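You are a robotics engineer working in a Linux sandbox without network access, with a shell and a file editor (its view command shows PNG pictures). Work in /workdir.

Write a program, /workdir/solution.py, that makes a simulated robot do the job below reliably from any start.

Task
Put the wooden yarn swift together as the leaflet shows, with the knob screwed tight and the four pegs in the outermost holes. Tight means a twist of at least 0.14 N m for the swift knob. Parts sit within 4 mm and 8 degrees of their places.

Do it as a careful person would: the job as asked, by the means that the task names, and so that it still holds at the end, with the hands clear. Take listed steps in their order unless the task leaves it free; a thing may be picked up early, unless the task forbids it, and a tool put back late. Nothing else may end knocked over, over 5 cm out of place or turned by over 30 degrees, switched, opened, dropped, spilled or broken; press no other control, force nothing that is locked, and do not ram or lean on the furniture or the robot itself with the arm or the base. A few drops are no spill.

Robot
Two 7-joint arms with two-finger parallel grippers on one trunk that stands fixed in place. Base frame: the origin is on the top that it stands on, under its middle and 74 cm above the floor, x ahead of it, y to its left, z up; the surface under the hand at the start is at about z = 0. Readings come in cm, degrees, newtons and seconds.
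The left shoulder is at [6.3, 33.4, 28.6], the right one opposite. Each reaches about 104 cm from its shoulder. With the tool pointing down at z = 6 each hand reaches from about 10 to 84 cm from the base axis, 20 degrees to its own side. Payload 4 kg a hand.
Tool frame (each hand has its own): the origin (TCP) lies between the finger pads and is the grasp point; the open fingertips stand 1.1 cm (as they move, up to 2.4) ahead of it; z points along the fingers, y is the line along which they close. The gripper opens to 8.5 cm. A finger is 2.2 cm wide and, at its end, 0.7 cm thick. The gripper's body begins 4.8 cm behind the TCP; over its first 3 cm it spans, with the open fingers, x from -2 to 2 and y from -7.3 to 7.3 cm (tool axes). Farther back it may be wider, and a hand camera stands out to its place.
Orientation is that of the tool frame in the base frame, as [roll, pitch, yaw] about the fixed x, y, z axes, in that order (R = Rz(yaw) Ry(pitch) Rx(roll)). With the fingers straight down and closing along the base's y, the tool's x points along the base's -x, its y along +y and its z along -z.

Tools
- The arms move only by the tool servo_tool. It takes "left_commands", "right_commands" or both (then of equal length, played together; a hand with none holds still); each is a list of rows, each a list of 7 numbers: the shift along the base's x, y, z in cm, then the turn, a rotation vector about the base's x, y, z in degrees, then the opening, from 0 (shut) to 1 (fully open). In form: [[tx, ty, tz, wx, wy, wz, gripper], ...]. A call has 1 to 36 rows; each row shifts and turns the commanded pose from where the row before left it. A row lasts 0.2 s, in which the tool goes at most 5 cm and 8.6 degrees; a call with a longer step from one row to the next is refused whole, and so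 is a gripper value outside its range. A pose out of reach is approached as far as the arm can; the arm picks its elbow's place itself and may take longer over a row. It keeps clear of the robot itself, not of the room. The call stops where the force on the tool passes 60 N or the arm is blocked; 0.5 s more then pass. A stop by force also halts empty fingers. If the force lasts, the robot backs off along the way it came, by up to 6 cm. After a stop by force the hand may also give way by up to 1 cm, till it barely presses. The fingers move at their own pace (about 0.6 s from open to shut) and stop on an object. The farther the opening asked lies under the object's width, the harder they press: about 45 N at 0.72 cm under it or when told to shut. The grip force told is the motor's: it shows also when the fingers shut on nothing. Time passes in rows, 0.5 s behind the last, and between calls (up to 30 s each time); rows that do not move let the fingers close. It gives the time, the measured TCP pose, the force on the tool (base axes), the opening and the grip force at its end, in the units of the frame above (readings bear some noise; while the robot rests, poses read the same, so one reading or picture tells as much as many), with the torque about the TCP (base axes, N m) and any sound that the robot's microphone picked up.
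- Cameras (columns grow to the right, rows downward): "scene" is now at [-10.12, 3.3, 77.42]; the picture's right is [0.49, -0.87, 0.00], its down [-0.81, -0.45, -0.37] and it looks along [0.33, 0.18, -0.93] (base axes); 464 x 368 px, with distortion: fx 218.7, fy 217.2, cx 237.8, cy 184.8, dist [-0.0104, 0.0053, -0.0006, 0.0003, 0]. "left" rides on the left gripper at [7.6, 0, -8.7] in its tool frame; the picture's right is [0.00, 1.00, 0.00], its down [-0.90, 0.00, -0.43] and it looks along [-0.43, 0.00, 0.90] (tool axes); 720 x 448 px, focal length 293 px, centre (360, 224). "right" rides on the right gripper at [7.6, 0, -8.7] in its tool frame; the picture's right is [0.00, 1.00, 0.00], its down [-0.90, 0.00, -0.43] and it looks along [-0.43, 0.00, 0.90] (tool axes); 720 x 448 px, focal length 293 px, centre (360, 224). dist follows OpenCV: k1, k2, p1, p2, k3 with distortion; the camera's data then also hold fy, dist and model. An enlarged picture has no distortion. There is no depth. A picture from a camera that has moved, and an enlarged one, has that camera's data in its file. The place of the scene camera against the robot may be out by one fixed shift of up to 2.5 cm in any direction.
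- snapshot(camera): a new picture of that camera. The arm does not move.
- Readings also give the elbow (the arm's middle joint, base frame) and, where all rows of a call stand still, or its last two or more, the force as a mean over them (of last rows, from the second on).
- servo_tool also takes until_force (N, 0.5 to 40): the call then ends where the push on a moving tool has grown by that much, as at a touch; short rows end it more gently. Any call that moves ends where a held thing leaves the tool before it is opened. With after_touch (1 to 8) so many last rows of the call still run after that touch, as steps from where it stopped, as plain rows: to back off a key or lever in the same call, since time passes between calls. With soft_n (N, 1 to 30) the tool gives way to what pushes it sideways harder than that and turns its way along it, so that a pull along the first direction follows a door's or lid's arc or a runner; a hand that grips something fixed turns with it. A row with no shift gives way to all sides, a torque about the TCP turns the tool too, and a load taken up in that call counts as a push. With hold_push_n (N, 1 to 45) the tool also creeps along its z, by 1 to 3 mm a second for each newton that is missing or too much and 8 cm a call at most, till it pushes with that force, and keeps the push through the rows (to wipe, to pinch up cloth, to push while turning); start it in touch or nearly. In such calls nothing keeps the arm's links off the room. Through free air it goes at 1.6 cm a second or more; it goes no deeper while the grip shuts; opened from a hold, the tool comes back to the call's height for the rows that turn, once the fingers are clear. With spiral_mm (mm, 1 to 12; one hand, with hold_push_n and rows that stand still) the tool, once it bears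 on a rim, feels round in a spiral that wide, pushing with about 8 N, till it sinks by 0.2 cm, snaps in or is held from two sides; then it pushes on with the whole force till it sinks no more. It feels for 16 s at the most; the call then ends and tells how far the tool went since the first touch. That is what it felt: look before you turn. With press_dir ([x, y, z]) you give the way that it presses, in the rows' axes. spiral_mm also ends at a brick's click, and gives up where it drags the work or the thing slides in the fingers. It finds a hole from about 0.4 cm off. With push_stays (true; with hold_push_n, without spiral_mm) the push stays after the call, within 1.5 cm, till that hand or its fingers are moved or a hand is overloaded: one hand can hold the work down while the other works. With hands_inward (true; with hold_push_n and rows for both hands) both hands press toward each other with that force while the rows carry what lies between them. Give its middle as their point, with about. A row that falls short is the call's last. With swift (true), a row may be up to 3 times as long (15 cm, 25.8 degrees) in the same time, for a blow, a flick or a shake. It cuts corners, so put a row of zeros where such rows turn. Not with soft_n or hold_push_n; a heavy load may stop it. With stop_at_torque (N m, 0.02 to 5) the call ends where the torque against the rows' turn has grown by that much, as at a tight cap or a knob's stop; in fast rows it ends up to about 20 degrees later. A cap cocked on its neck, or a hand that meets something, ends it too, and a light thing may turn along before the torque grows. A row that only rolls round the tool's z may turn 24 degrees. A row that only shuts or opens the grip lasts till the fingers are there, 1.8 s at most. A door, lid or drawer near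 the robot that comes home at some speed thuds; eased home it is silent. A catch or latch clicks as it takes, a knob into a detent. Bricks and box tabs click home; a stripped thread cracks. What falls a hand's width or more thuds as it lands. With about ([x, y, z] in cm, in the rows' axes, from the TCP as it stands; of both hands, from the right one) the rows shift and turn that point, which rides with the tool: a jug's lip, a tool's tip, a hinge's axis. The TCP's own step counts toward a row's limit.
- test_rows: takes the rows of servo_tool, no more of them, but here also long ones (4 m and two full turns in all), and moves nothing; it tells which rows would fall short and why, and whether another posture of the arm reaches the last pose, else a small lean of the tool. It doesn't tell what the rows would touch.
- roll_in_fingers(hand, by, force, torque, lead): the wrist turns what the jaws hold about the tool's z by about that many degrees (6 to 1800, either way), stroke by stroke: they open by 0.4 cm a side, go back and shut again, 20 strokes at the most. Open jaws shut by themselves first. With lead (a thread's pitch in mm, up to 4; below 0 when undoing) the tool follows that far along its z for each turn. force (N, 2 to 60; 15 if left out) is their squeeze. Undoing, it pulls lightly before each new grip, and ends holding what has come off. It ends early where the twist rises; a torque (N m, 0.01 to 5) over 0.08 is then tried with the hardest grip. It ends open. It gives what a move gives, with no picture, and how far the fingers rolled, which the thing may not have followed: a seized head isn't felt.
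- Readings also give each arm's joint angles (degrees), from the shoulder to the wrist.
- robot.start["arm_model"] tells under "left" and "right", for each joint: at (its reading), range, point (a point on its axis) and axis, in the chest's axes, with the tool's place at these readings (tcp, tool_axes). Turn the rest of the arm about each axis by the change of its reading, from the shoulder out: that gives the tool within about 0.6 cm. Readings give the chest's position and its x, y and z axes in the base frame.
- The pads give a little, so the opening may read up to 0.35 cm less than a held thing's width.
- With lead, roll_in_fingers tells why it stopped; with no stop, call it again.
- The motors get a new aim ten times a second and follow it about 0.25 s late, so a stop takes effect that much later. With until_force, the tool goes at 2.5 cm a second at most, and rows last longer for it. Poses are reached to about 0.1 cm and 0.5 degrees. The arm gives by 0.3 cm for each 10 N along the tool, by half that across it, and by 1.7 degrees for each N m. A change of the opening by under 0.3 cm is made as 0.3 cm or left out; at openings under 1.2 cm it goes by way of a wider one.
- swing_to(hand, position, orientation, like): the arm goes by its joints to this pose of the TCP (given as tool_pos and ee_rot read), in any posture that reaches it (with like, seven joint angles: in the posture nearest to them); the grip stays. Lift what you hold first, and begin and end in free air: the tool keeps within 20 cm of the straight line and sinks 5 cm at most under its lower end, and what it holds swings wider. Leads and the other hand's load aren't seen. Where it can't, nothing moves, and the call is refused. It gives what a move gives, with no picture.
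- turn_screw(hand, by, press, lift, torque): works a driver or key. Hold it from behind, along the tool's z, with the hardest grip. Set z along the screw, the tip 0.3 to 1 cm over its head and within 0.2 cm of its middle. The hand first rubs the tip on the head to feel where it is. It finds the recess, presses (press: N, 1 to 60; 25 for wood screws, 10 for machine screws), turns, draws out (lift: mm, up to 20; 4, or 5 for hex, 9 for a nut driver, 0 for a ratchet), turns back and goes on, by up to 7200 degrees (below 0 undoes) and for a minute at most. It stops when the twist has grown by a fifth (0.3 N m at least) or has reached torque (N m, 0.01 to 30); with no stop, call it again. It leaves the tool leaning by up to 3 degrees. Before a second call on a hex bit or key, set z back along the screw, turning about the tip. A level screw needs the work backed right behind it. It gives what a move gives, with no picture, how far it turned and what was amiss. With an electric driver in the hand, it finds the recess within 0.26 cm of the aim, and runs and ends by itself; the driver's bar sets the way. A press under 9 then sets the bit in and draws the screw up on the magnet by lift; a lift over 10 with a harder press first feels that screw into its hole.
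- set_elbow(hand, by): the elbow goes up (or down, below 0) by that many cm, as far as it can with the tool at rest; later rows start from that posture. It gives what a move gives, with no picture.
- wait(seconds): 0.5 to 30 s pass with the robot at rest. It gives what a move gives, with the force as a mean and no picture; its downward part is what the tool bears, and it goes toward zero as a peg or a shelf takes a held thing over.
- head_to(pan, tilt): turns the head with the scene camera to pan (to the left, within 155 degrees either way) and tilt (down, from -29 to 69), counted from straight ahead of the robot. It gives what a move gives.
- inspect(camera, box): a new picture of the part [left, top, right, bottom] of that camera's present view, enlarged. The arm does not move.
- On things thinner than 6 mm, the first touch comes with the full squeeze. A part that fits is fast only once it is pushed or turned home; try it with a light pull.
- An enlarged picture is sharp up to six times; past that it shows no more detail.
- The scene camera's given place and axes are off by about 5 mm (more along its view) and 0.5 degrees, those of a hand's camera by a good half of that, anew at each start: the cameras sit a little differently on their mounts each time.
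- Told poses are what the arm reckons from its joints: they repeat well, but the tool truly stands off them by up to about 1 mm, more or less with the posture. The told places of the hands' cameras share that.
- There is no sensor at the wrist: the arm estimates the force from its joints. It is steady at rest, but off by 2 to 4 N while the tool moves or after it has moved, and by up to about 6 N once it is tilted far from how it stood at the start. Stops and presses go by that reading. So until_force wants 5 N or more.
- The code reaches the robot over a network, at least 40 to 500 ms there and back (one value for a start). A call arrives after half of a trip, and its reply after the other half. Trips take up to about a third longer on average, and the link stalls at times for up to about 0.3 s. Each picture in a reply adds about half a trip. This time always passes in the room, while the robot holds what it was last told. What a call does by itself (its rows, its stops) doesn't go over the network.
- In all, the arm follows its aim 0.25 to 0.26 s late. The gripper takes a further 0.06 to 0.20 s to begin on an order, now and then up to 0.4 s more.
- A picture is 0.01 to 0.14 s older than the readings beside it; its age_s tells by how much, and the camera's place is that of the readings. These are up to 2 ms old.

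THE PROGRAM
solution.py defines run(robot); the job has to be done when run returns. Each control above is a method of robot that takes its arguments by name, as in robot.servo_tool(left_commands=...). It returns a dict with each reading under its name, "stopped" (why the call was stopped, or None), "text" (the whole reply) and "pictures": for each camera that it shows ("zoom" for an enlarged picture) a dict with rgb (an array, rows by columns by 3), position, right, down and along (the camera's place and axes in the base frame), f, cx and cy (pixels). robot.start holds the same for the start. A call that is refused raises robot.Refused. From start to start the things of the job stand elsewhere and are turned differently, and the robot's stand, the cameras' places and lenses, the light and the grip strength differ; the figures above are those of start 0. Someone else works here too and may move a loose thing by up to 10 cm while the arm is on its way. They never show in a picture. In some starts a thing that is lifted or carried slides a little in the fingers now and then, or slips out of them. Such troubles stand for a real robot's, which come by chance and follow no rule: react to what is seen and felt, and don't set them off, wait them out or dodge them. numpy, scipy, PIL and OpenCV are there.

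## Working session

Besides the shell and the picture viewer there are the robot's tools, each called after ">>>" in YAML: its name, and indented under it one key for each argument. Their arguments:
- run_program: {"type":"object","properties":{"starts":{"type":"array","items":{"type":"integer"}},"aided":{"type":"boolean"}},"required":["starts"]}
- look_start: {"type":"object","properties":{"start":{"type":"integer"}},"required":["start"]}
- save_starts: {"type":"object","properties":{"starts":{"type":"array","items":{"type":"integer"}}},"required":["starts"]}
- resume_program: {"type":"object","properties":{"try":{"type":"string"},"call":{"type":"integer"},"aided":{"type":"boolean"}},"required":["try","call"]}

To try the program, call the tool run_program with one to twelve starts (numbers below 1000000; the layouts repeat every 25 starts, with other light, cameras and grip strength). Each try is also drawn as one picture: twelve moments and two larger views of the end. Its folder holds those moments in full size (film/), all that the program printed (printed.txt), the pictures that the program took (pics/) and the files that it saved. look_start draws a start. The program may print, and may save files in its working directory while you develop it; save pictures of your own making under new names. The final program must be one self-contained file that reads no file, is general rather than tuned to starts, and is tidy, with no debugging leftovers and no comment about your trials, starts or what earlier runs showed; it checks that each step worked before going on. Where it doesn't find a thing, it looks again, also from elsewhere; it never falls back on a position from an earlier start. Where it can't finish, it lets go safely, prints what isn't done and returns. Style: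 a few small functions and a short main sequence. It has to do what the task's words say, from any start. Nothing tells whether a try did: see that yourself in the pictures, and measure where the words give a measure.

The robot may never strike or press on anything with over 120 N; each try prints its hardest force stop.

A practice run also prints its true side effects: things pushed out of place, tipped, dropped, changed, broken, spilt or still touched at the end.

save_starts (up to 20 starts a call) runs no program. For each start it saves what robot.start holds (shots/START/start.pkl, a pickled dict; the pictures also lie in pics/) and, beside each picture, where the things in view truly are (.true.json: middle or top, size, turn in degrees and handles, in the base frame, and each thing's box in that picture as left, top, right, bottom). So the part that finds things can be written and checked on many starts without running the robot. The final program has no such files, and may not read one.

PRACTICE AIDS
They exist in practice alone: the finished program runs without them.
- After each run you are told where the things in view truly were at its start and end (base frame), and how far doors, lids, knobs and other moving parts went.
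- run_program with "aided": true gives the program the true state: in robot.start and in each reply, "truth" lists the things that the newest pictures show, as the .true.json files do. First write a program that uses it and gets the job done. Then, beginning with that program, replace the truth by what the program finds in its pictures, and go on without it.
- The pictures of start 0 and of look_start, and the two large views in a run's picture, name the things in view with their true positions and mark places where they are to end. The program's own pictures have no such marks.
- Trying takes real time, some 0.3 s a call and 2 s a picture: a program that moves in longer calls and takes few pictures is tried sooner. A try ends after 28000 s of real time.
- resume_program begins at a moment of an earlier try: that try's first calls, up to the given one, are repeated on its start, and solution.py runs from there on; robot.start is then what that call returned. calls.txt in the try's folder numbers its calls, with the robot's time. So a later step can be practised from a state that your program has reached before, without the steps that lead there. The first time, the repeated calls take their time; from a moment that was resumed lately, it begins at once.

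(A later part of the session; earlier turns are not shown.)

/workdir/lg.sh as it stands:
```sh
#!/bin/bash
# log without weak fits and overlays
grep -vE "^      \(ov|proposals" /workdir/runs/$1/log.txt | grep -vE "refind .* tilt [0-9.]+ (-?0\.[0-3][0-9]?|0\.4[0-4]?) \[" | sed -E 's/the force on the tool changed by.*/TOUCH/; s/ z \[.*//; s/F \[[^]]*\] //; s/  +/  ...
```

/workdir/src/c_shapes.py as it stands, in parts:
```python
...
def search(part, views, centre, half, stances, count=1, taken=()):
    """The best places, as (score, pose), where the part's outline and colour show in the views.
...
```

```bash
cd /workdir; cat src/f_job.py
```

```text
# ---------------------------------------------------------------- gripping and fitting

# How far a fit may shift (x, y, z) and turn (about x, y, z) a part from its guess.
FLAT = [.25, .25, .03, .1, .1, 1.5]
ASKEW = [.4, .4, .5, 2, 6, 1.5]
NEAR = [.5, .5, .03, .1, .1, 1.5]
SWIVEL = [.03, .03, .03, .1, .1, 2]
TIPPED = [.4, .4, .15, .1, 5, 2]
HELD = [.5, .08, .4, .3, 3, .3]
HELD_PEG = [.2, .08, .6, .3, 1.5, .3]


def tips_at(point, heading, lean):
    """The tool with the lowest corner of its fingertips at the point's height and its pads round that spot."""
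    above = 2.3 * np.cos(np.radians(lean)) + 1.1 * abs(np.sin(np.radians(lean)))
    return tool(point + lean / 50 * toward(heading) + above * UP, heading, lean)


def headings(first, spread=90):
    return sorted(range(int(first) - spread, int(first) + spread + 1, 15), key=lambda heading: abs(heading - first))


def span(part):
    """The width between the fingers that hold it; the foot is held by its stud."""
    return STUD.width if part is FOOT else part.width


def fitting_grips(part, pose):
    """The grips from which a part can be fitted, the best first, as (its pose turned to suit, the tool's pose)."""
    if isinstance(part, Lying):
        if pose.at[2] < .5 and pose.tilt < 3:
            pose = level(at_height(pose.at, 0), pose.yaw)
            yield pose, tips_at(pose.place([max(.7, part.length / 2 - 1), 0, .15]), pose.yaw, 50)
    elif part is FOOT:
        pose = level(pose.at, wrap(pose.yaw + 90, 180) - 90)
        for lean in 0, 15:
            yield from ((pose, tips_at(pose.at + 5.1 * UP, heading, lean)) for heading in headings(45))
    elif isinstance(part, Bar):
        for turned in sorted((pose, pose.turned([0, 0, 180])), key=lambda p: abs(p.yaw - 20)):
            if abs(turned.yaw) < 120:
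                yield turned, tool(turned.place([3.8 + part.width / 4, 0, 0]) + 2.85 * UP, turned.yaw, 22)
    else:
        tips = {COLLAR: .25, WASHER: -.45 if pose.at[2] > 2.5 else .1, KNOB: .4, UPTURNED_KNOB: .15, PEG: 6.}[part]
        for lean in {KNOB: [0], UPTURNED_KNOB: [60], PEG: [22, 15]}.get(part, [37, 25, 15]):
            for heading in headings({KNOB: 10, UPTURNED_KNOB: -60}.get(part, 45), 120):
                yield pose.turned([0, 0, heading - pose.yaw]), tips_at(pose.at + tips * UP, heading, lean)


def other_grips(part, pose):
    """Grips that only serve to lay a part elsewhere."""
    if isinstance(part, Lying):
        for lean in 0, 20, -20, 35, 55:
            for along in 0, .3, -.25:
                for heading in pose.yaw, pose.yaw + 180:
                    yield pose, tips_at(pose.place([along * part.length, 0, part.width / 2 - .65]), heading, lean)
    elif part in (COLLAR, WASHER, KNOB, UPTURNED_KNOB):
        for lean in 0, 15, 25, 37, -15, 55:
            for heading in headings(10, 180):
                yield pose.turned([0, 0, heading - pose.yaw]), tips_at(pose.at + .2 * UP, heading, lean)


def peck(hand, goal, tries=14):
    """Lowers the load gently to the goal; where it catches, it is lifted a little and tried beside that spot."""
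    for k in range(tries):
        aim = goal.shifted(.035 * np.sqrt(k) * toward(137.5 * k))
        if k:
            hand.carry(Pose(at_height(aim.at, hand.load_pose().at[2] + .3), aim.axes))
        if not hand.carry(aim, step=.1, touch=5):
            note('   pecks', k)  # DEV
            return True
    return False


def set_down(hand, pose):
    hand.carry(pose.shifted((2.2 if hand.load is PEG else 1) * UP), step=2)
    if hand.load is PEG:
        peck(hand, pose.shifted(.2 * UP))
    else:
        hand.carry(pose.shifted(-.1 * UP), step=.2, touch=10)
    hand.release()


def line_up(hand, mark, pose, height, aside):
    """Holds the load beside the mark it goes to and measures both in one picture; returns it and the mark's pose."""
    aim, slack = pose.shifted(height * UP + aside), HELD_PEG if hand.load is PEG else HELD
    for _ in range(2):
        hand.carry(aim)
        view = hand.look((hand.load_pose().place(hand.load.height / 2 * UP) + pose.place(mark.height * UP)) / 2)
        hand.held = view.tool.inverse() @ sight(hand.load, view, view.tool @ hand.held, slack)
        if np.linalg.norm((hand.load_pose().at - aim.at)[:2]) < .3:
            break
    return view, level(at_height(sight(mark, view, pose, [.4, .4, .02, .1, .1, .1]).at, pose.at[2]), pose.yaw)


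def lower_on_stud(hand, base, seat):
    """Lowers the load over the stud that stands on the base; tells whether it came down to the seat's height."""
    recess = hand.load.height / 2 * (hand.load in MATE)
    for z in 1.5, .4 - recess:
        hand.carry(base.shifted((STUD.height + z) * UP), step=1.5)
    if peck(hand, base.shifted(max(STUD.height - 1.6 - recess, seat + .1) * UP)):
        if not hand.carry(base.shifted(min(seat + 2.6, hand.load_pose().at[2]) * UP), step=.3, touch=8):
            hand.carry(base.shifted((seat - .1) * UP), step=.15, touch=8)
    note('   left %.2f' % (hand.load_pose().at[2] - seat))  # DEV
    return hand.load_pose().at[2] < seat + .7


def push_in_peg(hand, aim):
    """Tells whether the peg went home at the aim; one that misses tips the loose arm and meets its stop early."""
    for z in 1., .35:
        hand.carry(aim.shifted(z * UP), step=1)
    note('   peg aim error', 10 * (hand.load_pose().at - aim.at)[:2])  # DEV
    hand.carry(aim.shifted(-2.4 * UP), step=.12, touch=5)
    note('   peg depth %.2f' % hand.load_pose().at[2], 10 * (hand.load_pose().at - aim.at)[:2])  # DEV
    home = hand.load_pose().at[2] < aim.at[2] - 2.1
    hand.carry(aim.shifted((-PEG.tenon if home else 1.5) * UP), step=.3 if home else .5)
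    return home


def spot(part, views, heights, askew=False, fitted=()):
    """The poses in which the views show such a part resting at one of the heights, the surest first."""
    yaws = [0] if isinstance(part, Round) else range(-90, 90, 2) if isinstance(part, Bar) else range(-180, 180, 5)
    stances = [level([0, 0, z], yaw) for z in heights for yaw in yaws]
    eye = np.mean([view.eye for view in views], 0)
    taken = [(at, 1.5) for at in fitted] + [(at, radius + 2) for at, radius in POSTS] + [BEHIND_MAST]
    proposals = search(part, views, eye, 28, stances, 3 if isinstance(part, Bar) else 6, taken)
    note('   proposals', part.name, [(round(float(s), 2), p.at) for s, p in proposals])  # DEV
    found = []
    for guess in [guess for score, guess in proposals if score > max(.15, .6 * proposals[0][0])]:
        ray = guess.at + part.height * UP - eye
        slid = [guess.shifted(ray / ray[2] * (z - guess.at[2])) for z in heights if abs(z - guess.at[2]) < 2.3]
        flat = max((refind(part, views, pose, FLAT) for pose in slid), key=lambda fit: fit[0])
        if flat[0] < .25:
            continue
        if isinstance(part, Lying):
            ends = flat, refind(part, views, flat[1] @ level([part.part.tenon, 0, 0], 180), NEAR)
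            flat = max(ends, key=lambda fit: fit[0] + right_way_round(part, views, fit[1]))
        tilted = refind(part, views, flat[1], ASKEW) if askew else flat
        found.append(tilted if tilted[0] > flat[0] + .06 else flat)
    least = {KNOB: .52, LYING_COLLAR: .53, LYING_PEG: .53, LYING_KNOB: .38}.get(part, SURE)
    found.sort(key=lambda fit: -fit[0])
    return [pose for score, pose in found if score > least and right_way_round(part, views, pose)]


# ---------------------------------------------------------------- the job

@dataclass(eq=False)
class Step:
    """A part, and its place in the swift's frame, whose x runs along the foot."""
    part: object
    place: Pose


STEPS = [Step(FOOT, level([0, 0, 0])), Step(CROSS_FOOT, level([0, 0, 0], 90)),
         Step(COLLAR, level([0, 0, 2.2])), Step(WASHER, level([0, 0, 4.4])),
         Step(LOWER_ARM, level([0, 0, 4.9])), Step(UPPER_ARM, level([0, 0, 4.9], 90)), Step(KNOB, level([0, 0, 6.8])),
         *(Step(PEG, level(PEG_REACH * toward(angle) + 5.1 * UP)) for angle in (180, -90, 90, 0))]
MATE = {CROSS_FOOT: FOOT, UPPER_ARM: LOWER_ARM}
TRIES = 6
TIGHT, PITCH = .25, 1.25  # the knob's torque in N m and its thread in mm
MIDDLE, RACK = (26, 15, -10), (29, -12, 15)
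ZONES = {'left': [(28, 50, 18), (27, 33, 0), MIDDLE, (36, 42, 0)],
         'right': [RACK, MIDDLE, (22, 0, 30), (14, 15, -20), (24, 21, -20)]}
LAID_OUT = {FOOT: [0], COLLAR: [2.1, 0], WASHER: [2.9, 2.1, 0], KNOB: [2.1, 0], PEG: [.5]}
LEDGES = [0, .8, 2.2, 4.4, 6.7]
BEHIND_MAST = ([-9, 0], 11)


class Bench:
    """The two hands, and what is known of the things on the mat."""

    def __init__(self, robot):
        self.left, self.right = Hand(robot, 'left'), Hand(robot, 'right')
        self.leaflet = self.site = self.swift = self.source = None
        self.done, self.spare_pegs, self.views = [], [], []
        self.astray = set()

    def hand_for(self, part):
        return self.left if part in (CROSS_FOOT, LOWER_ARM, UPPER_ARM) else self.right

    def look_round(self):
        """Checks the cameras, finds the leaflet and picks the site where the swift's arms have the most room."""
        for hand in self.left, self.right:
            hand.move(Pose(at_height(hand.pose.at, 39), hand.pose.axes))
        for hand in self.left, self.right:
            hand.swing(UNFOLD[hand.side])
        views = self.left.survey()
        self.left.rest()
        views += self.right.survey()
        score, self.leaflet = search(LEAFLET, views, [42, 15], 36, [level([0, 0, 0], a) for a in range(-45, 45)])[0]
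        tell('found', LEAFLET, self.leaflet, score)  # DEV
        if score < .15:
            raise Trouble('the leaflet is nowhere to be seen')
        gap = room(self.leaflet, np.array([26., 15.5, 5.]))
        self.site = self.swift = level([np.clip(gap + 4, 16, 18), 15.5, 0], -90)

    def find(self, part):
        """Looks over one stretch after another for loose parts of that kind; yields (the shape it lies in, its pose)."""
        hand, astray = self.hand_for(part), part in self.astray - {FOOT}
        fitted = [(self.swift @ step.place).at for step in self.done]
        heights = set(LAID_OUT.get(part, [.8, 0]) + ([0, 2.1] if part is PEG else LEDGES) * astray)
        for zone in [MIDDLE] * (part is FOOT) + ZONES[hand.side]:
            self.views = hand.look_over(*zone, count=3 if astray or zone is RACK else 2)
            found = spot(part, self.views, heights, astray and part is not PEG, fitted)
            if part is PEG:
                found.sort(key=lambda pose: pose.at[2] < 1.5)
            if zone is RACK:
                self.spare_pegs = found if part is PEG else spot(PEG, self.views, LAID_OUT[PEG])
            yield from ((part, pose) for pose in found)
            for shape in FALLEN.get(part, []) * astray:
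                yield from ((shape, pose) for pose in spot(shape, self.views, [0, 1, 2.1, 6.7], True))

    def obstacles(self, taken):
        """Points on the leaflet and on the parts other than the one at that pose."""
        face = [[LEAFLET.slope * z, y, z] for z in range(0, 27, 2) for y in range(-21, 22, 2)]
        things = [(step.part, self.swift @ step.place) for step in self.done] + [(PEG, pose) for pose in self.spare_pegs]
        return np.vstack([self.leaflet.place(face)] + [pose.place(part.bulk()) for part, pose in things
                                                       if np.linalg.norm((pose.at - taken.at)[:2]) > 1])

    def clutter(self, part, pose):
        """Points on the wooden things, such as the rack, that stand round a small part on the mat."""
        spots = grid(at_height(pose.at, 2.1), 12, .4)
        wooden = np.mean([looks(view.colours(spots), 'tan') for view in self.views], 0) > .6
        wooden = cv2.morphologyEx(np.uint8(wooden), cv2.MORPH_OPEN, np.ones((3, 3))) > 0
        own = np.abs(pose.local(spots))[..., :2] < np.array([getattr(part, 'length', part.width), part.width]) / 2 + .9
        return spots[wooden & ~own.all(-1) & (pose.at[2] < 1.6)]

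    def choose_grip(self, part, pose, grips, margin):
        """The first grip that is that far clear of things and in reach, as (the part's pose, the tool's, the opening)."""
        hand, points = self.hand_for(part), self.obstacles(pose)
        if hand is self.right and part is not FOOT:
            points = np.vstack([points, self.clutter(part, pose)])
        opening = span(part) + (1.8 if margin > .4 else .8)
        for pose, goal in grips(part, pose):
            if min(clearance(goal.shifted(z * UP), opening, points) for z in (0, 2, 4, 6)) > margin:
                if hand.reaches(*hand.route(goal.shifted(-.6 * UP))):
                    return pose, goal, opening

    def take(self, part, pose, grips, margin=.5):
        """Takes a part with the first of the grips that will do; tells whether there was one."""
        hand, grip = self.hand_for(part), self.choose_grip(part, pose, grips, margin)
        if not grip:
            return False
        pose, goal, hand.opening = grip
        note('   grip', part.name, 'heading %.0f lean %.0f' % (heading_of(goal), 180 - goal.tilt), grips.__name__, margin)  # DEV
        hand.travel(goal.shifted(4.5 * UP))
        view, unsure = hand.look(), pose.tilt > 1 or part is LYING_PEG and pose.at[2]
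        guess = refind(part, [view, view] + self.views, pose, ASKEW)[1] if unsure else pose
        self.source = sight(part, view, guess, NEAR)
        thin = part is LYING_PEG or part is WASHER and pose.at[2] < 2.5  # the fingertips feel for what it lies on
        goal = self.source @ pose.inverse() @ goal
        hand.move(goal.shifted(4 * UP))
        if hand.move(goal.shifted(-.5 * thin * UP), step=.4, touch=8) and hand.pose.at[2] > goal.at[2] + .6:
            raise Trouble(f'the fingers met something above the {part.name}')
        if thin:
            hand.move(hand.measured().shifted(.2 * UP))
        if not -.5 < hand.grip(0) - span(part) < .3:
            raise Trouble(f'the fingers missed the {part.name}')
        hand.take_hold(part, self.source)
        return True

    def free_spot(self, part):
        """A bare place on the mat for the part in the right hand, if possible one where it can be gripped for fitting."""
        def bare(at):
            return max(looks(view.colours(grid(at, 5, .5)), 'green').mean() for view in self.views)

        def open_to(pose):
            there = hand.tool_for(pose)
            return clearance(there, span(part) + 1.8, self.obstacles(pose)) > .3 and hand.reaches(*hand.route(there))

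        hand, yaws = self.right, (10, -20, -50) if part in LAID_OUT else (-60, -45, -75, -30)
        spots = [self.site.at + [x, y, 0] for x, y in ((11.5, -11.5), (14, -15), (17, -20), (20, -27))]
        spots.sort(key=lambda at: -min(bare(at), .9))
        poses = list(filter(open_to, [level(at, yaw) for at in spots for yaw in (*yaws, hand.load_pose().yaw)]))
        if not poses:
            raise Trouble(f'there is no room to lay the {part.name} down')
        return next((pose for pose in poses if self.choose_grip(part, pose, fitting_grips, .5)), poses[0])

    def lay_aside(self, part):
        """Takes the part in the right hand to a free spot; returns its pose there."""
        self.right.move(self.right.pose.shifted(2 * UP), step=1)
        pose = self.free_spot(part)
        self.right.travel(self.right.tool_for(pose.shifted(2 * UP)))
        set_down(self.right, pose)
        return pose

    def pick_up(self, part, seen=None):
        """Takes a part so that it can be fitted, if need be by way of a free spot; returns the hand."""
        hand = self.hand_for(part)
        for shape, pose in [(part, seen)] if seen else self.find(part):
            if self.take(shape, pose, fitting_grips):
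                break
            if any(self.take(shape, pose, other_grips, margin) for margin in (.5, .2, -.3)):
                if self.take(shape, self.lay_aside(shape), fitting_grips):
                    break
        else:
            raise Trouble(f'no {part.name} is seen where it can be gripped')
        if shape is LYING_PEG:
            hand.load, hand.held = PEG, hand.held @ shape.frame
            self.source = self.source @ shape.frame
            self.roll_upright(hand)
        elif shape is not part:
            self.tip_over(hand)
            raise Trouble(f'the {part.name} did not lie the right way up')
        return hand

    def roll_upright(self, hand):
        """Half a turn of the slanting tool about its own axis brings a lying peg's tenon down."""
        high, way = Pose(at_height(hand.pose.at, 27), hand.pose.axes), np.sign(heading_of(hand.pose) - SEAM + 180)
        hand.move(high, *(high.turned([0, 0, way * angle]) for angle in (90, 180)))

    def tip_over(self, hand):
        """Gives a ring in the slanting tool most of a quarter turn and lets it tip the rest of the way."""
        pose = self.free_spot(hand.load).shifted(5 * UP)
        hand.travel(hand.tool_for(pose))
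        hand.carry(pose.turned([0, hand.pose.tilt - 194, 0]))
        hand.move(hand.pose.shifted(-8 * UP), step=.3, touch=6)
        hand.release()

    def over_mat(self):
        """A waypoint for the right hand's load over the open mat, where it can be picked up again if it slips."""
        load = self.right.load_pose()
        return self.right.tool_for(level(at_height(self.swift.at + [8, -13, 0], max(CARRY_HEIGHT, load.at[2])), load.yaw))

    def place_foot(self, step, seen):
        """Lifts the foot by its stud to the site."""
        self.pick_up(FOOT, seen)
        self.right.carry(self.source.shifted(.8 * UP), step=1)
        set_down(self.right, self.site)
        self.swift = self.site

    def thread_on(self, step, seen):
        """Takes a part to the stud and lowers it on to its seat."""
        part, place = step.part, self.swift @ step.place
        hand = self.pick_up(part, seen)
        if isinstance(part, Bar):
            yaw, aside = place.yaw, 3.6 * toward(place.yaw + 90)
            hand.carry(*plan_carry(part, hand.load_pose(), level(place.at + aside, yaw), self.leaflet))
        else:
            yaw, aside = 0, 3.2 * toward(0)
            hand.travel(self.over_mat(), hand.tool_for(level(at_height(place.at + aside, CARRY_HEIGHT), yaw)))
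        for _ in range(3):
            view, base = line_up(hand, STUD, level(at_height(place.at, 0), yaw), STUD.height + 2, aside)
            if part in MATE:
                mate, slack = level(at_height(base.at, place.at[2]), yaw - 90), TIPPED if part in self.astray else SWIVEL
                base = level(base.at, sight(MATE[part], view, mate, slack, on_stud=True).yaw + 90)
            if lower_on_stud(hand, base, place.at[2]):
                return hand.release()
            hand.carry(base.shifted((STUD.height + 2) * UP), step=1)
        raise Trouble(f'the {part.name} does not go on')

    def start_knob(self):
        """Sets the knob, gripped from straight above, on the stud so that the stud's tip enters its bore."""
        hand, base, aside = self.pick_up(KNOB), level(self.swift.at, 45), 1.8 * toward(45)
        hand.travel(self.over_mat(), hand.tool_for(base.shifted(11 * UP + aside)))
        base = line_up(hand, STUD, base, STUD.height + 1.5, aside)[1]
        hand.held = Pose(hand.held.at, hand.pose.axes.T @ base.axes)
        hand.carry(base.shifted((STUD.height + 1) * UP))
        for k in range(10):
            tip = base.shifted(STUD.height * UP + .04 * np.sqrt(k) * toward(137.5 * k))
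            hand.carry(tip.shifted(.4 * UP))
            hand.carry(tip.shifted(-UP), step=.08, touch=5)
            note('   knob touch', hand.load_pose().at)  # DEV
            if hand.load_pose().at[2] < STUD.height - .07 + .01 * k:
                hand.load = None
                return
        raise Trouble('the knob does not sit on the stud')

    def brace_foot(self):
        """Sets the shut left fingertips beside the foot to keep it from turning; returns the pose they came from."""
        axes = attitude(self.swift.yaw + 110, 42)
        brace = Pose(self.swift.place([-11.5, 2.45, 1.8]) - axes @ [1.1, .7, 2.4], axes)
        before = brace.shifted(2 * toward(self.swift.yaw + 110) + UP)
        self.left.opening = 0
        self.left.travel(before)
        self.left.move(brace, step=.5)
        return before

    def screw_knob(self, step, seen):
        """Screws the knob down until the twist rises to the torque."""
        hand = self.right
        if seen:
            hand.opening = KNOB.width + 1.8
            hand.travel(tips_at(seen.at + 4 * UP, 45, 0))
            hand.move(tips_at(seen.at + .4 * UP, 45, 0), step=.5, touch=10)
        else:
            self.start_knob()
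        before, stopped = self.brace_foot(), ''
        for _ in range(6):
            stopped = stopped or hand.call('roll_in_fingers', hand=hand.side, by=1800, force=20, torque=TIGHT, lead=PITCH)
        note('   roll', hand.reply.get('fingers rolled'), stopped)  # DEV
        hand.pose, hand.opening = hand.measured(), KNOB.width + 1.8
        hand.move(hand.pose.shifted(6 * UP), step=1)
        self.left.move(before)
        self.left.rest()
        hand.move(hand.pose.shifted(4 * UP))
        hand.swing(tool([22, 8, 22], 20, 10))
        if 'rose to the torque' not in stopped:
            raise Trouble(stopped or 'it does not get tight')

    def bring_peg(self, place):
        """Takes the held peg over its place at a heading that suits; returns the hole's pose at that heading."""
        hand = self.right
        beyond = place.at[0] < self.swift.at[0] - 9 or place.at[1] > self.swift.at[1] + 9
        over_hub, points = at_height(self.swift.at, max(CARRY_HEIGHT, hand.load_pose().at[2])), self.obstacles(place)
        about = 180 if hand.held.axes[0, 2] < 0 else 0  # a peg picked up from lying is held with the camera underneath
        for heading in headings(np.interp(place.at[1], [15, 33], [30, -60]) + about, 105):
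            hole = level(place.at + PEG.tenon * UP, heading)
            way = [level(over_hub, heading)] * int(beyond) + [hole.shifted(3 * UP + 2 * toward(heading))]
            path = [self.over_mat(), *map(hand.tool_for, way)]
            low = hand.tool_for(hole.shifted(-3 * UP))
            if min(clearance(p, 3.4, points) for p in (path[-1], low)) > .7 and hand.reaches(*hand.route(*path), low):
                hand.travel(*path)
                return hole
        raise Trouble('the hole is out of reach')

    def insert_peg(self, step, seen):
        self.right.clear_height = 20.5
        hand = self.pick_up(PEG, seen)
        hand.move(hand.pose.shifted(2.5 * UP), step=1)
        hole = self.bring_peg(self.swift @ step.place)
        for k in range(10):
            hole = line_up(hand, PEG_HOLE, hole, 1.5, 2 * toward(hole.yaw))[1]
            if push_in_peg(hand, hole.shifted(.06 * np.sqrt(max(0, k - 1)) * toward(137.5 * k))):
                return hand.release()
        raise Trouble('the peg does not go in')

    def look_at_place(self, step):
        """The pose of the step's part if it is at or just over its place, and whether it sits there."""
        part, place = step.part, self.swift @ step.place
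        hand = self.hand_for(part)
        views = hand.look_over(*(MIDDLE if part is not PEG else (max(place.at[0] + 5, 14), min(place.at[1], 24), -20)))
        hand.rest()
        slack = {PEG: [.5, .5, .3, 4, 4, .1], FOOT: NEAR}.get(part, [.4, .4, .7, .3, .3, 3 if isinstance(part, Bar) else .1])
        score, pose = confirm(part, views, place, slack)
        if score < SURE:
            return None, False
        proud, limit, yaw = pose.at[2] - place.at[2], .55, self.swift.yaw
        if part is KNOB:
            arm = refind(UPPER_ARM, views, self.swift @ level([0, 0, 4.9], 90), [.4, .4, .3, .1, .1, 4])[1]
            proud, limit, yaw = proud - (arm.at[2] - 4.9), .4, arm.yaw - 90
        elif isinstance(part, Bar):
            yaw = pose.yaw - step.place.yaw
        elif part is PEG:
            yaw += wrap(bearing(pose.at - self.swift.at) - bearing(place.at - self.swift.at))
        note('   proud %.2f tilt %.1f' % (proud, pose.tilt))  # DEV
        seated = proud < limit and pose.tilt < 5
        if seated:
            self.swift = level(self.swift.at if part is PEG else at_height(pose.at, 0), yaw)
        return pose, seated

    def find_swift(self):
        """Finds the swift anew by its uppermost bar; while it has no arms, it is taken back to the site."""
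        top = [step for step in self.done if isinstance(step.part, Bar)][-1]
        for zone in ZONES['right'][1:]:
            views = self.right.look_over(*zone)
            fit = confirm(top.part, views, self.swift @ top.place, TIPPED)
            poses = [fit[1]] if fit[0] > SURE else spot(top.part, views, [top.place.at[2]], askew=True)
            if poses:
                break
        else:
            raise Trouble('the swift is nowhere to be seen')
        pose = min(poses, key=lambda pose: np.linalg.norm(pose.at - self.swift.at))
        turned = wrap(pose.yaw - self.swift.yaw, 90 if top.part in MATE else 180)
        self.swift = level(at_height(pose.at, 0), self.swift.yaw + turned)
        away = self.site.inverse() @ self.swift
        if top.part in (FOOT, CROSS_FOOT) and (np.linalg.norm(away.at) > 2 or abs(away.yaw) > 8):
            self.attempt(STEPS[0], self.swift)
        self.right.rest()

    def put_back(self, hand):
        if hand is self.left:
            hand.carry(*plan_carry(hand.load, hand.load_pose(), self.source, self.leaflet))
        elif hand.load is not FOOT:
            hand.travel(hand.tool_for(self.source.shifted(3 * UP)))
        set_down(hand, self.source)

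    def let_go(self):
        """Puts back what is still held, or else sets it down where it is, and takes the hands away."""
        for hand in self.right, self.left:
            with suppress(Trouble):
                if hand.load:
                    self.put_back(hand)
            with suppress(Trouble):
                if hand.load:
                    hand.move(hand.pose.shifted(-hand.load_pose().at[2] * UP), step=.5, touch=8)
            with suppress(Trouble):
                if hand.load or hand.pose.at[2] < hand.clear_height - 1:
                    hand.release()
                hand.rest()

    @contextmanager
    def letting_go_on_trouble(self, step):
        try:
            yield
        except Trouble as trouble:
            print(f'{step.part.name}: {trouble}')
            note('TROUBLE', trouble)  # DEV
            self.let_go()

    def attempt(self, step, seen):
        """One go at a step; `seen` is the part's pose if it is known. Tells whether all went smoothly."""
        fit = {FOOT: self.place_foot, KNOB: self.screw_knob, PEG: self.insert_peg}.get(step.part, self.thread_on)
        note('==', step.part.name)  # DEV
        with self.letting_go_on_trouble(step):
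            fit(step, seen)
            return True
        return False

    def see_to(self, step):
        """Gets a part to its place, trying again until a look shows it sitting there."""
        seen = None
        for _ in range(TRIES):
            smooth, seen = self.attempt(step, seen), None
            with self.letting_go_on_trouble(step):
                seen, seated = self.look_at_place(step)
                if seated and (smooth or step.part is not KNOB):
                    return self.done.append(step)
                note('NOT SEATED')  # DEV
                self.astray.add(step.part)
                if self.done:
                    self.find_swift()
        raise Trouble(f'the {step.part.name} is not in its place')

    def check_pegs(self):
        """Puts in again any peg that has not stayed in its hole."""
        for step in self.done[-4:-1]:
            if not self.look_at_place(step)[1]:
                self.done.remove(step)
                self.see_to(step)


def run(robot):
    bench = Bench(robot)
    try:
        bench.look_round()
        for step in STEPS:
            bench.see_to(step)
        bench.check_pegs()
        print('The swift is together.')
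    except Trouble as trouble:
        bench.let_go()
        print(f'Stopped: {trouble}. Not done:', ', '.join(step.part.name for step in STEPS if step not in bench.done))
```

```bash
cd /workdir; ls runs/046_start404 | head -30; ./tl.sh 046_start404 "== cross foot" 200 | head -60; cat tl.sh sm.sh res.sh cut.sh; cat stress.py
```

```text
calls.txt
film
film.png
log.txt
ov000.jpg
ov000.pkl
ov001.jpg
ov001.pkl
ov002.jpg
ov002.pkl
ov003.jpg
ov003.pkl
ov004.jpg
ov004.pkl
ov005.jpg
ov005.pkl
ov006.jpg
ov006.pkl
ov007.jpg
ov007.pkl
ov008.jpg
ov008.pkl
ov009.jpg
ov009.pkl
ov010.jpg
ov010.pkl
ov011.jpg
ov011.pkl
ov012.jpg
ov012.pkl
== cross foot
 refind cross foot [18.07 44.78 0.8 ] yaw 5.1 tilt 0.0 0.83 T[18.1, 44.8, 1.9] yaw 5.0 tilt 180
 refind cross foot [18.18 44.72 0. ] yaw 4.8 tilt 0.0 0.55 T[18.1, 44.8, 1.9] yaw 5.0 tilt 180
 grip cross foot heading 5 lean 22 fitting_grips 0.5
 . l 95.4 [22.87 45.15 8.15] w 6.24 
 refind cross foot [18.88 46.92 0.82] yaw 4.2 tilt 0.0 0.69 T[20.1, 47.0, 1.9] yaw 4.0 tilt 180
TROUBLE the cross foot is not where it was expected
 . l 99.5 [22.91 45.16 8.18] w 8.04 
 . l 100.7 [24.46 45.27 12.18] w 8.04 
 . l 102.6 [28. 56.06 21.98] w 8.04 
NOT SEATED
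 refind swift foot [17.87 15.6 0.08] yaw -89.8 tilt 0.2 0.81 T[18.0, 15.5, 3.9] yaw -90.0 tilt 0
== cross foot
 refind cross foot [20.12 47.03 0.81] yaw 4.4 tilt 0.0 0.78 T[20.1, 47.0, 1.9] yaw 4.0 tilt 180
 refind cross foot [19.93 46.89 0. ] yaw 4.1 tilt 0.0 0.52 T[20.1, 47.0, 1.9] yaw 4.0 tilt 180
 refind cross foot [20.12 46.97 0.89] yaw 4.2 tilt 1.9 0.81 T[20.1, 47.0, 1.9] yaw 4.0 tilt 180
 grip cross foot heading 4 lean 22 fitting_grips 0.5
 . l 147.2 [24.99 47.39 8.16] w 6.24 
 refind cross foot [20.16 47.07 0.81] yaw 4.1 tilt 0.0 0.94 T[20.1, 47.0, 1.9] yaw 4.0 tilt 180
 . l 148.5 [25.06 47.45 7.65] w 6.24 
 . l 151.1 [25.1 47.48 4.7 ] w 6.24 stopped in row 10 (left hand): TOUCH
TROUBLE the fingers met something above the cross foot
 . l 154.3 [25.03 47.44 4.7 ] w 8.04 
 . l 155.6 [26.59 47.51 8.65] w 8.04 
 . l 157.5 [27.99 56.06 22.03] w 8.04 
NOT SEATED
 refind swift foot [17.9 15.61 0.06] yaw -89.9 tilt 0.2 0.8 T[18.0, 15.5, 3.9] yaw -90.0 tilt 0
== cross foot
 refind cross foot [20.13 47.01 0.8 ] yaw 4.1 tilt 0.0 0.77 T[20.1, 47.0, 1.9] yaw 4.0 tilt 180
 refind cross foot [19.82 46.77 0. ] yaw 4.3 tilt 0.0 0.49 T[20.1, 47.0, 1.9] yaw 4.0 tilt 180
 refind cross foot [20.05 47.06 1.17] yaw 4.0 tilt 1.5 0.79 T[20.1, 47.0, 1.9] yaw 4.0 tilt 180
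 grip cross foot heading 4 lean 22 fitting_grips 0.5
 . l 202.3 [25.06 47.29 8.16] w 6.24 
 refind cross foot [20.17 47.06 0.81] yaw 4.2 tilt 0.0 0.94 T[20.1, 47.0, 1.9] yaw 4.0 tilt 180
 . l 203.8 [25.07 47.42 7.63] w 6.24 
 . l 206.5 [25.05 47.46 4.68] w 6.24 stopped in row 10 (left hand): TOUCH
TROUBLE the fingers met something above the cross foot
 . l 209.9 [25.07 47.46 4.63] w 8.04 
 . l 211.1 [26.64 47.5 8.68] w 8.04 
 . l 213.0 [28. 55.99 21.96] w 8.04 
NOT SEATED
 refind swift foot [17.89 15.59 0.07] yaw -90.0 tilt 0.5 0.78 T[18.0, 15.5, 3.9] yaw -90.0 tilt 0
== cross foot
 refind cross foot [20.13 47.02 0.81] yaw 4.2 tilt 0.0 0.83 T[20.1, 47.0, 1.9] yaw 4.0 tilt 180
 refind cross foot [19.85 46.84 0.01] yaw 4.2 tilt 0.0 0.5 T[20.1, 47.0, 1.9] yaw 4.0 tilt 180
 refind cross foot [20.12 46.99 0.88] yaw 4.2 tilt 1.9 0.86 T[20.1, 47.0, 1.9] yaw 4.0 tilt 180
 grip cross foot heading 4 lean 22 fitting_grips 0.5
 . l 258.8 [24.99 47.29 8.18] w 6.24 
 refind cross foot [20.19 47.06 0.82] yaw 4.2 tilt 0.0 0.93 T[20.1, 47.0, 1.9] yaw 4.0 tilt 180
 . l 260.2 [25.13 47.37 7.64] w 6.24 
 . l 262.8 [25.12 47.5 4.71] w 6.24 stopped in row 10 (left hand): TOUCH
TROUBLE the fingers met something above the cross foot
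 . l 266.0 [25.08 47.43 4.72] w 8.04 
 . l 267.2 [26.57 47.55 8.72] w 8.04 
 . l 269.2 [27.99 55.98 22. ] w 8.04 
NOT SEATED
 refind swift foot [17.86 15.48 0.01] yaw -90.0 tilt 1.1 0.79 T[18.0, 15.5, 3.9] yaw -90.0 tilt 0
#!/bin/bash
# terse log from a pattern on
./lg.sh $1 200 | sed -E 's/ q \[[^]]*\]//; s/ servo//; s/right hand would fall short: //; s/\| true /T/; s/ \[[-0-9. ]*\] T/ T/' | sed -n "/${2:-==}/,\$p" | grep -vE "swing|w 8\.[45]|refind peg .* 0\.[45][0-9]? ?\] yaw|confirmed|carry spare" | awk '/unreachable/{u++; if(u>2) next} !/unreachable/{if(u>2) print " (" u " unreachable)"; u=0} {print}' | cut -c1-${3:-130}
#!/bin/bash
# compact digest of runs
for r in "$@"; do echo "--- $r"; ./dig.sh $r | grep -vE "^== |peg aim|unreach" | sed -E 's/   (grip|pecks|left|proud|peg depth|knob touch|roll) /\1 /; s/ fitting_grips 0.5//; s/_grips//; s/heading //; s/lean //; s/the twist.*/OK/; s/ tilt .*//; s/peg depth ([0-9.]+).*/d \1/; s/knob touch.* ([0-9.]+) *\]/t \1/; s/pecks /k/; s/left ([-0-9])/l\1/; s/proud /p/' | tr '\n' ' ' | sed 's/grip /| /g'; echo; done
#!/bin/bash
cd /workdir; (python3 mkres.py "$1" "$2"; cat resume.py exp.py) > e.py; head -1 e.py; ./build.sh e.py
#!/bin/bash
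# call numbers at which each step begins
python3 - "$1" <<'P'
import sys,re
L=open(f'/workdir/runs/{sys.argv[1]}/log.txt').read().split('\n'); C=[l.split() for l in open(f'/workdir/runs/{sys.argv[1]}/calls.txt') if l[0].isdigit()]
t=0
for l in L:
    m=re.match(r'      \. \w \w+ (\S+)',l)
    if m: t=float(m[1])
    if l.startswith('== '): print(l,[c[0] for c in C if abs(float(c[1])-t)<.06][:1],t)
P
plain_run = run
def run(robot):
    global TRIES
    TRIES = 4
    rng = np.random.default_rng(int(robot.start['pictures']['scene']['rgb'].sum()))
    skip = int(rng.integers(4))
    name = ['cross foot', 'lower arm', 'upper arm', 'upper arm', 'washer', 'washer', 'knob', 'collar'][rng.integers(8)]
    DROPS[name] = [int(rng.integers(4, 9 if name in ('collar', 'washer') else 12 if name == 'knob' else 14))]
    note('DROPS', DROPS, skip)
    plain = Bench.insert_peg
    count = [0]
    def insert(self, step, seen):
        if count[0] == skip: DROPS['peg'] = [int(rng.integers(7, 15))]
        count[0] += 1
        return plain(self, step, seen)
    Bench.insert_peg = insert
    plain_run(robot)
```

```bash
cd /workdir; ./tl.sh 046_start408 "== cross foot" 200 | head -40; cat dev.py
```

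```text
== cross foot
 refind cross foot [19.89 46.32 0.8 ] yaw 1.3 tilt 0.0 0.79 T[19.9, 46.3, 1.9] yaw 1.0 tilt 180
 refind cross foot [20.07 46.26 0. ] yaw 1.1 tilt 0.0 0.53 T[19.9, 46.3, 1.9] yaw 1.0 tilt 180
 grip cross foot heading 1 lean 22 fitting_grips 0.5
 . l 85.4 [24.78 46.44 8.19] w 6.24 
 refind cross foot [20.25 48.61 0.8 ] yaw 1.0 tilt 0.0 0.73 T[21.9, 48.6, 1.9] yaw 1.0 tilt 180
TROUBLE the cross foot is not where it was expected
 . l 89.6 [24.77 46.43 8.17] w 8.04 
 . l 90.9 [26.32 46.49 12.19] w 8.04 
 . l 92.7 [28.05 56.04 22.06] w 8.04 
NOT SEATED
 refind swift foot [18.03 15.4 -0. ] yaw -90.1 tilt 0.9 0.78 T[18.0, 15.5, 3.9] yaw -90.0 tilt 0
== cross foot
 refind cross foot [21.9 48.63 0.78] yaw 0.9 tilt 0.0 0.84 T[21.9, 48.6, 1.9] yaw 1.0 tilt 180
 refind cross foot [21.71 48.47 0.01] yaw 1.0 tilt 0.0 0.56 T[21.9, 48.6, 1.9] yaw 1.0 tilt 180
 refind cross foot [21.89 48.62 0.72] yaw 0.9 tilt 0.3 0.84 T[21.9, 48.6, 1.9] yaw 1.0 tilt 180
 grip cross foot heading 1 lean 22 fitting_grips 0.5
 . l 141.4 [26.82 48.65 8.12] w 6.24 
 refind cross foot [21.81 48.64 0.77] yaw 0.9 tilt 0.0 0.93 T[21.9, 48.6, 1.9] yaw 1.0 tilt 180
 . l 142.9 [26.7 48.71 7.63] w 6.24 
 . l 145.8 [26.67 48.75 4.65] w 6.24 stopped in row 11 (left hand): TOUCH
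TROUBLE the fingers met something above the cross foot
 . l 149.3 [26.7 48.77 4.54] w 8.04 
 . l 150.6 [28.25 48.75 8.66] w 8.04 
 . l 152.9 [28. 56.05 22.02] w 8.04 
NOT SEATED
 refind swift foot [17.99 15.43 0.04] yaw -90.0 tilt 0.4 0.82 T[18.0, 15.5, 3.9] yaw -90.0 tilt 0
== cross foot
 refind cross foot [21.9 48.65 0.79] yaw 0.8 tilt 0.0 0.79 T[21.9, 48.6, 1.9] yaw 1.0 tilt 180
 refind cross foot [22.05 48.5 0.01] yaw 1.1 tilt 0.0 0.55 T[21.9, 48.6, 1.9] yaw 1.0 tilt 180
 refind cross foot [21.88 48.64 0.71] yaw 0.9 tilt 0.6 0.82 T[21.9, 48.6, 1.9] yaw 1.0 tilt 180
 grip cross foot heading 1 lean 22 fitting_grips 0.5
 . l 203.9 [26.8 48.67 8.11] w 6.24 
 refind cross foot [21.83 48.63 0.78] yaw 1.0 tilt 0.0 0.94 T[21.9, 48.6, 1.9] yaw 1.0 tilt 180
 . l 205.4 [26.79 48.75 7.59] w 6.24 
 . l 208.1 [26.74 48.81 4.66] w 6.24 stopped in row 10 (left hand): TOUCH
TROUBLE the fingers met something above the cross foot
 . l 211.8 [26.78 48.73 4.67] w 8.04 
 . l 213.1 [28.28 48.81 8.62] w 8.04 
 . l 215.4 [27.96 56.01 22.02] w 8.04 
import pickle, glob, numpy as np, cv2, json, sys
src=''.join(open(f).read() for f in sorted(glob.glob('/workdir/src/*.py')))
NOLOG=1; exec(src)
np.set_printoptions(precision=2,suppress=True,linewidth=200)
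def survey(n): return pickle.load(open(f'/workdir/runs/009_start{n}/survey.pkl','rb'))
def rgb(lab): return np.uint8(np.clip(cv2.cvtColor(np.nan_to_num(lab).astype(np.float32),cv2.COLOR_Lab2RGB)*255,0,255))
def save(name,im): cv2.imwrite('/workdir/pics/'+name,im[...,::-1] if im.ndim==3 else im)
def loadpic(path):
    d=json.load(open(path.replace('.png','.json'))); d['rgb']=cv2.imread(path)[...,::-1].copy(); return d
def calviews(pics):
    g=colour_cast(pics); V=[View(p,np.zeros(6),g) for p in pics]; m=calibrate(V); return V,m,g
def show(t):
    t=np.nan_to_num(t); g=np.ones(t.shape[:2]); c=np.dstack([np.exp(t[...,1]),g,np.exp(-t[...,2])]); c*=(np.exp(t[...,0])/c.mean(-1))[...,None]
    return np.uint8(np.clip(c*115-8,0,255))
def draw(view,items,k=1):
    im=cv2.resize(show(view.tint),None,fx=k,fy=k,interpolation=cv2.INTER_CUBIC)
    for part,pose in items:
        e=part.edges(pose.local(view.eye))
        for p in view.pixel(pose.place(e[:,:3])):
            if abs(p).max()<3000: cv2.circle(im,tuple(np.int32(np.rint(((p+.5)*k-.5)*16))),10,(0,255,255),-1,cv2.LINE_AA,4)
    return im

def err(p,ts):
    t=min(ts,key=lambda t:np.linalg.norm(p.at[:2]-t['centre'][:2])); return np.array([*(p.at[:2]-t['centre'][:2]),p.at[2]-t['foot_top_z'][0]]), round(wrap(p.yaw-t['yaw'],180),1)
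PARTS={p.name:p for p in (FOOT,CROSS_FOOT,LOWER_ARM,UPPER_ARM,COLLAR,WASHER,KNOB,STUD,PEG_HOLE,PEG)}
def ov(run,n):
    name,vs,gat,gax,slack,pat,pax,truth=pickle.load(open(f'/workdir/runs/{run}/ov{n:03d}.pkl','rb'))
    views=[View({**p,'rgb':cv2.imdecode(p['rgb'],1)},m,c) for p,m,c in vs]
    return PARTS.get(name,name),views,Pose(gat,gax),slack,Pose(pat,pax),truth
def dots(view,items,k=2,box=None):
    im=cv2.resize(np.ascontiguousarray(view.picture['rgb']),None,fx=k,fy=k,interpolation=cv2.INTER_CUBIC)
    for part,pose,col in items:
        e=part.edges(pose.local(view.eye))
        for p in view.pixel(pose.place(e[:,:3])):
            if abs(p).max()<3000: cv2.circle(im,tuple(np.int32(np.rint(((p+.5)*k-.5)*16)).tolist()),14,col,-1,cv2.LINE_AA,4)
    return im if box is None else im[box[1]*k:box[3]*k,box[0]*k:box[2]*k]
```

```bash
cd /workdir; python3 - <<'P'
import glob,re
import numpy as np
for f in sorted(glob.glob('runs/*/log.txt')):
    L=open(f).read().split('\n'); last={}
    for i,l in enumerate(L):
        if 'TROUBLE' in l and 'not where it was expected' in l:
            name=re.search(r'the (.*) is not',l)[1]
            def poses(ls):
                o=[]
                for x in ls:
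                    m=re.match(r'\s+refind '+name+r' \[([^\]]*)\] yaw (\S+) tilt \S+ (\S+)',x)
                    if m: o.append((np.array(m[1].split(),float),float(m[2]),float(m[3])))
                return o
            j=max(k for k in range(i) if L[k].startswith('==')) if any(L[k].startswith('==') for k in range(i)) else 0
            g=[k for k in range(j,i) if L[k].startswith('   grip')]
            if not g or i-g[-1]>9: continue
            before=poses(L[j:g[-1]])
            nxt=[k for k in range(i,len(L)) if L[k].startswith('   grip '+name)]
            after=poses(L[nxt[0]:nxt[0]+8]) if nxt else []
            if before and after:
                b=max(before,key=lambda p:p[2]); a=after[0]
                d=a[0]-b[0]
                print(f[5:-8],name,b[0][:2],'yaw',b[1],'->',a[1],'d',d[:2].round(1),'|d| %.1f dir %.0f'%(np.hypot(*d[:2]),np.degrees(np.arctan2(d[1],d[0]))))
P
```

```text
036_start6 collar [ 6.65 -2.38] yaw -0.0 -> -0.0 d [-0.  -0.1] |d| 0.1 dir -101
040_start105 swift foot [16.83 14.05] yaw -72.9 -> -90.0 d [-1.1 -2. ] |d| 2.3 dir -118
040_start109 cross foot [19.56 43.32] yaw 1.9 -> 1.5 d [8.8 1.2] |d| 8.8 dir 8
040_start111 knob [ 14.25 -12.21] yaw -0.0 -> 40.0 d [-4.8 -3.1] |d| 5.8 dir -147
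043_start205 swift foot [16.84 13.91] yaw -72.5 -> -72.8 d [8.8 0.3] |d| 8.8 dir 2
043_start205 swift foot [25.88 13.82] yaw -72.4 -> -72.8 d [0.1 0. ] |d| 0.1 dir 16
046_start404 cross foot [18.07 44.78] yaw 5.1 -> 4.1 d [2.1 2.3] |d| 3.1 dir 48
046_start406 swift foot [16.21 18.51] yaw -90.7 -> -91.8 d [ 4.7 -3.6] |d| 5.9 dir -38
046_start408 cross foot [19.89 46.32] yaw 1.3 -> 0.9 d [1.9 2.3] |d| 3.0 dir 50
046_start409 knob [ 15.49 -10.66] yaw -0.0 -> 40.0 d [-7.6 -4.2] |d| 8.7 dir -151
```

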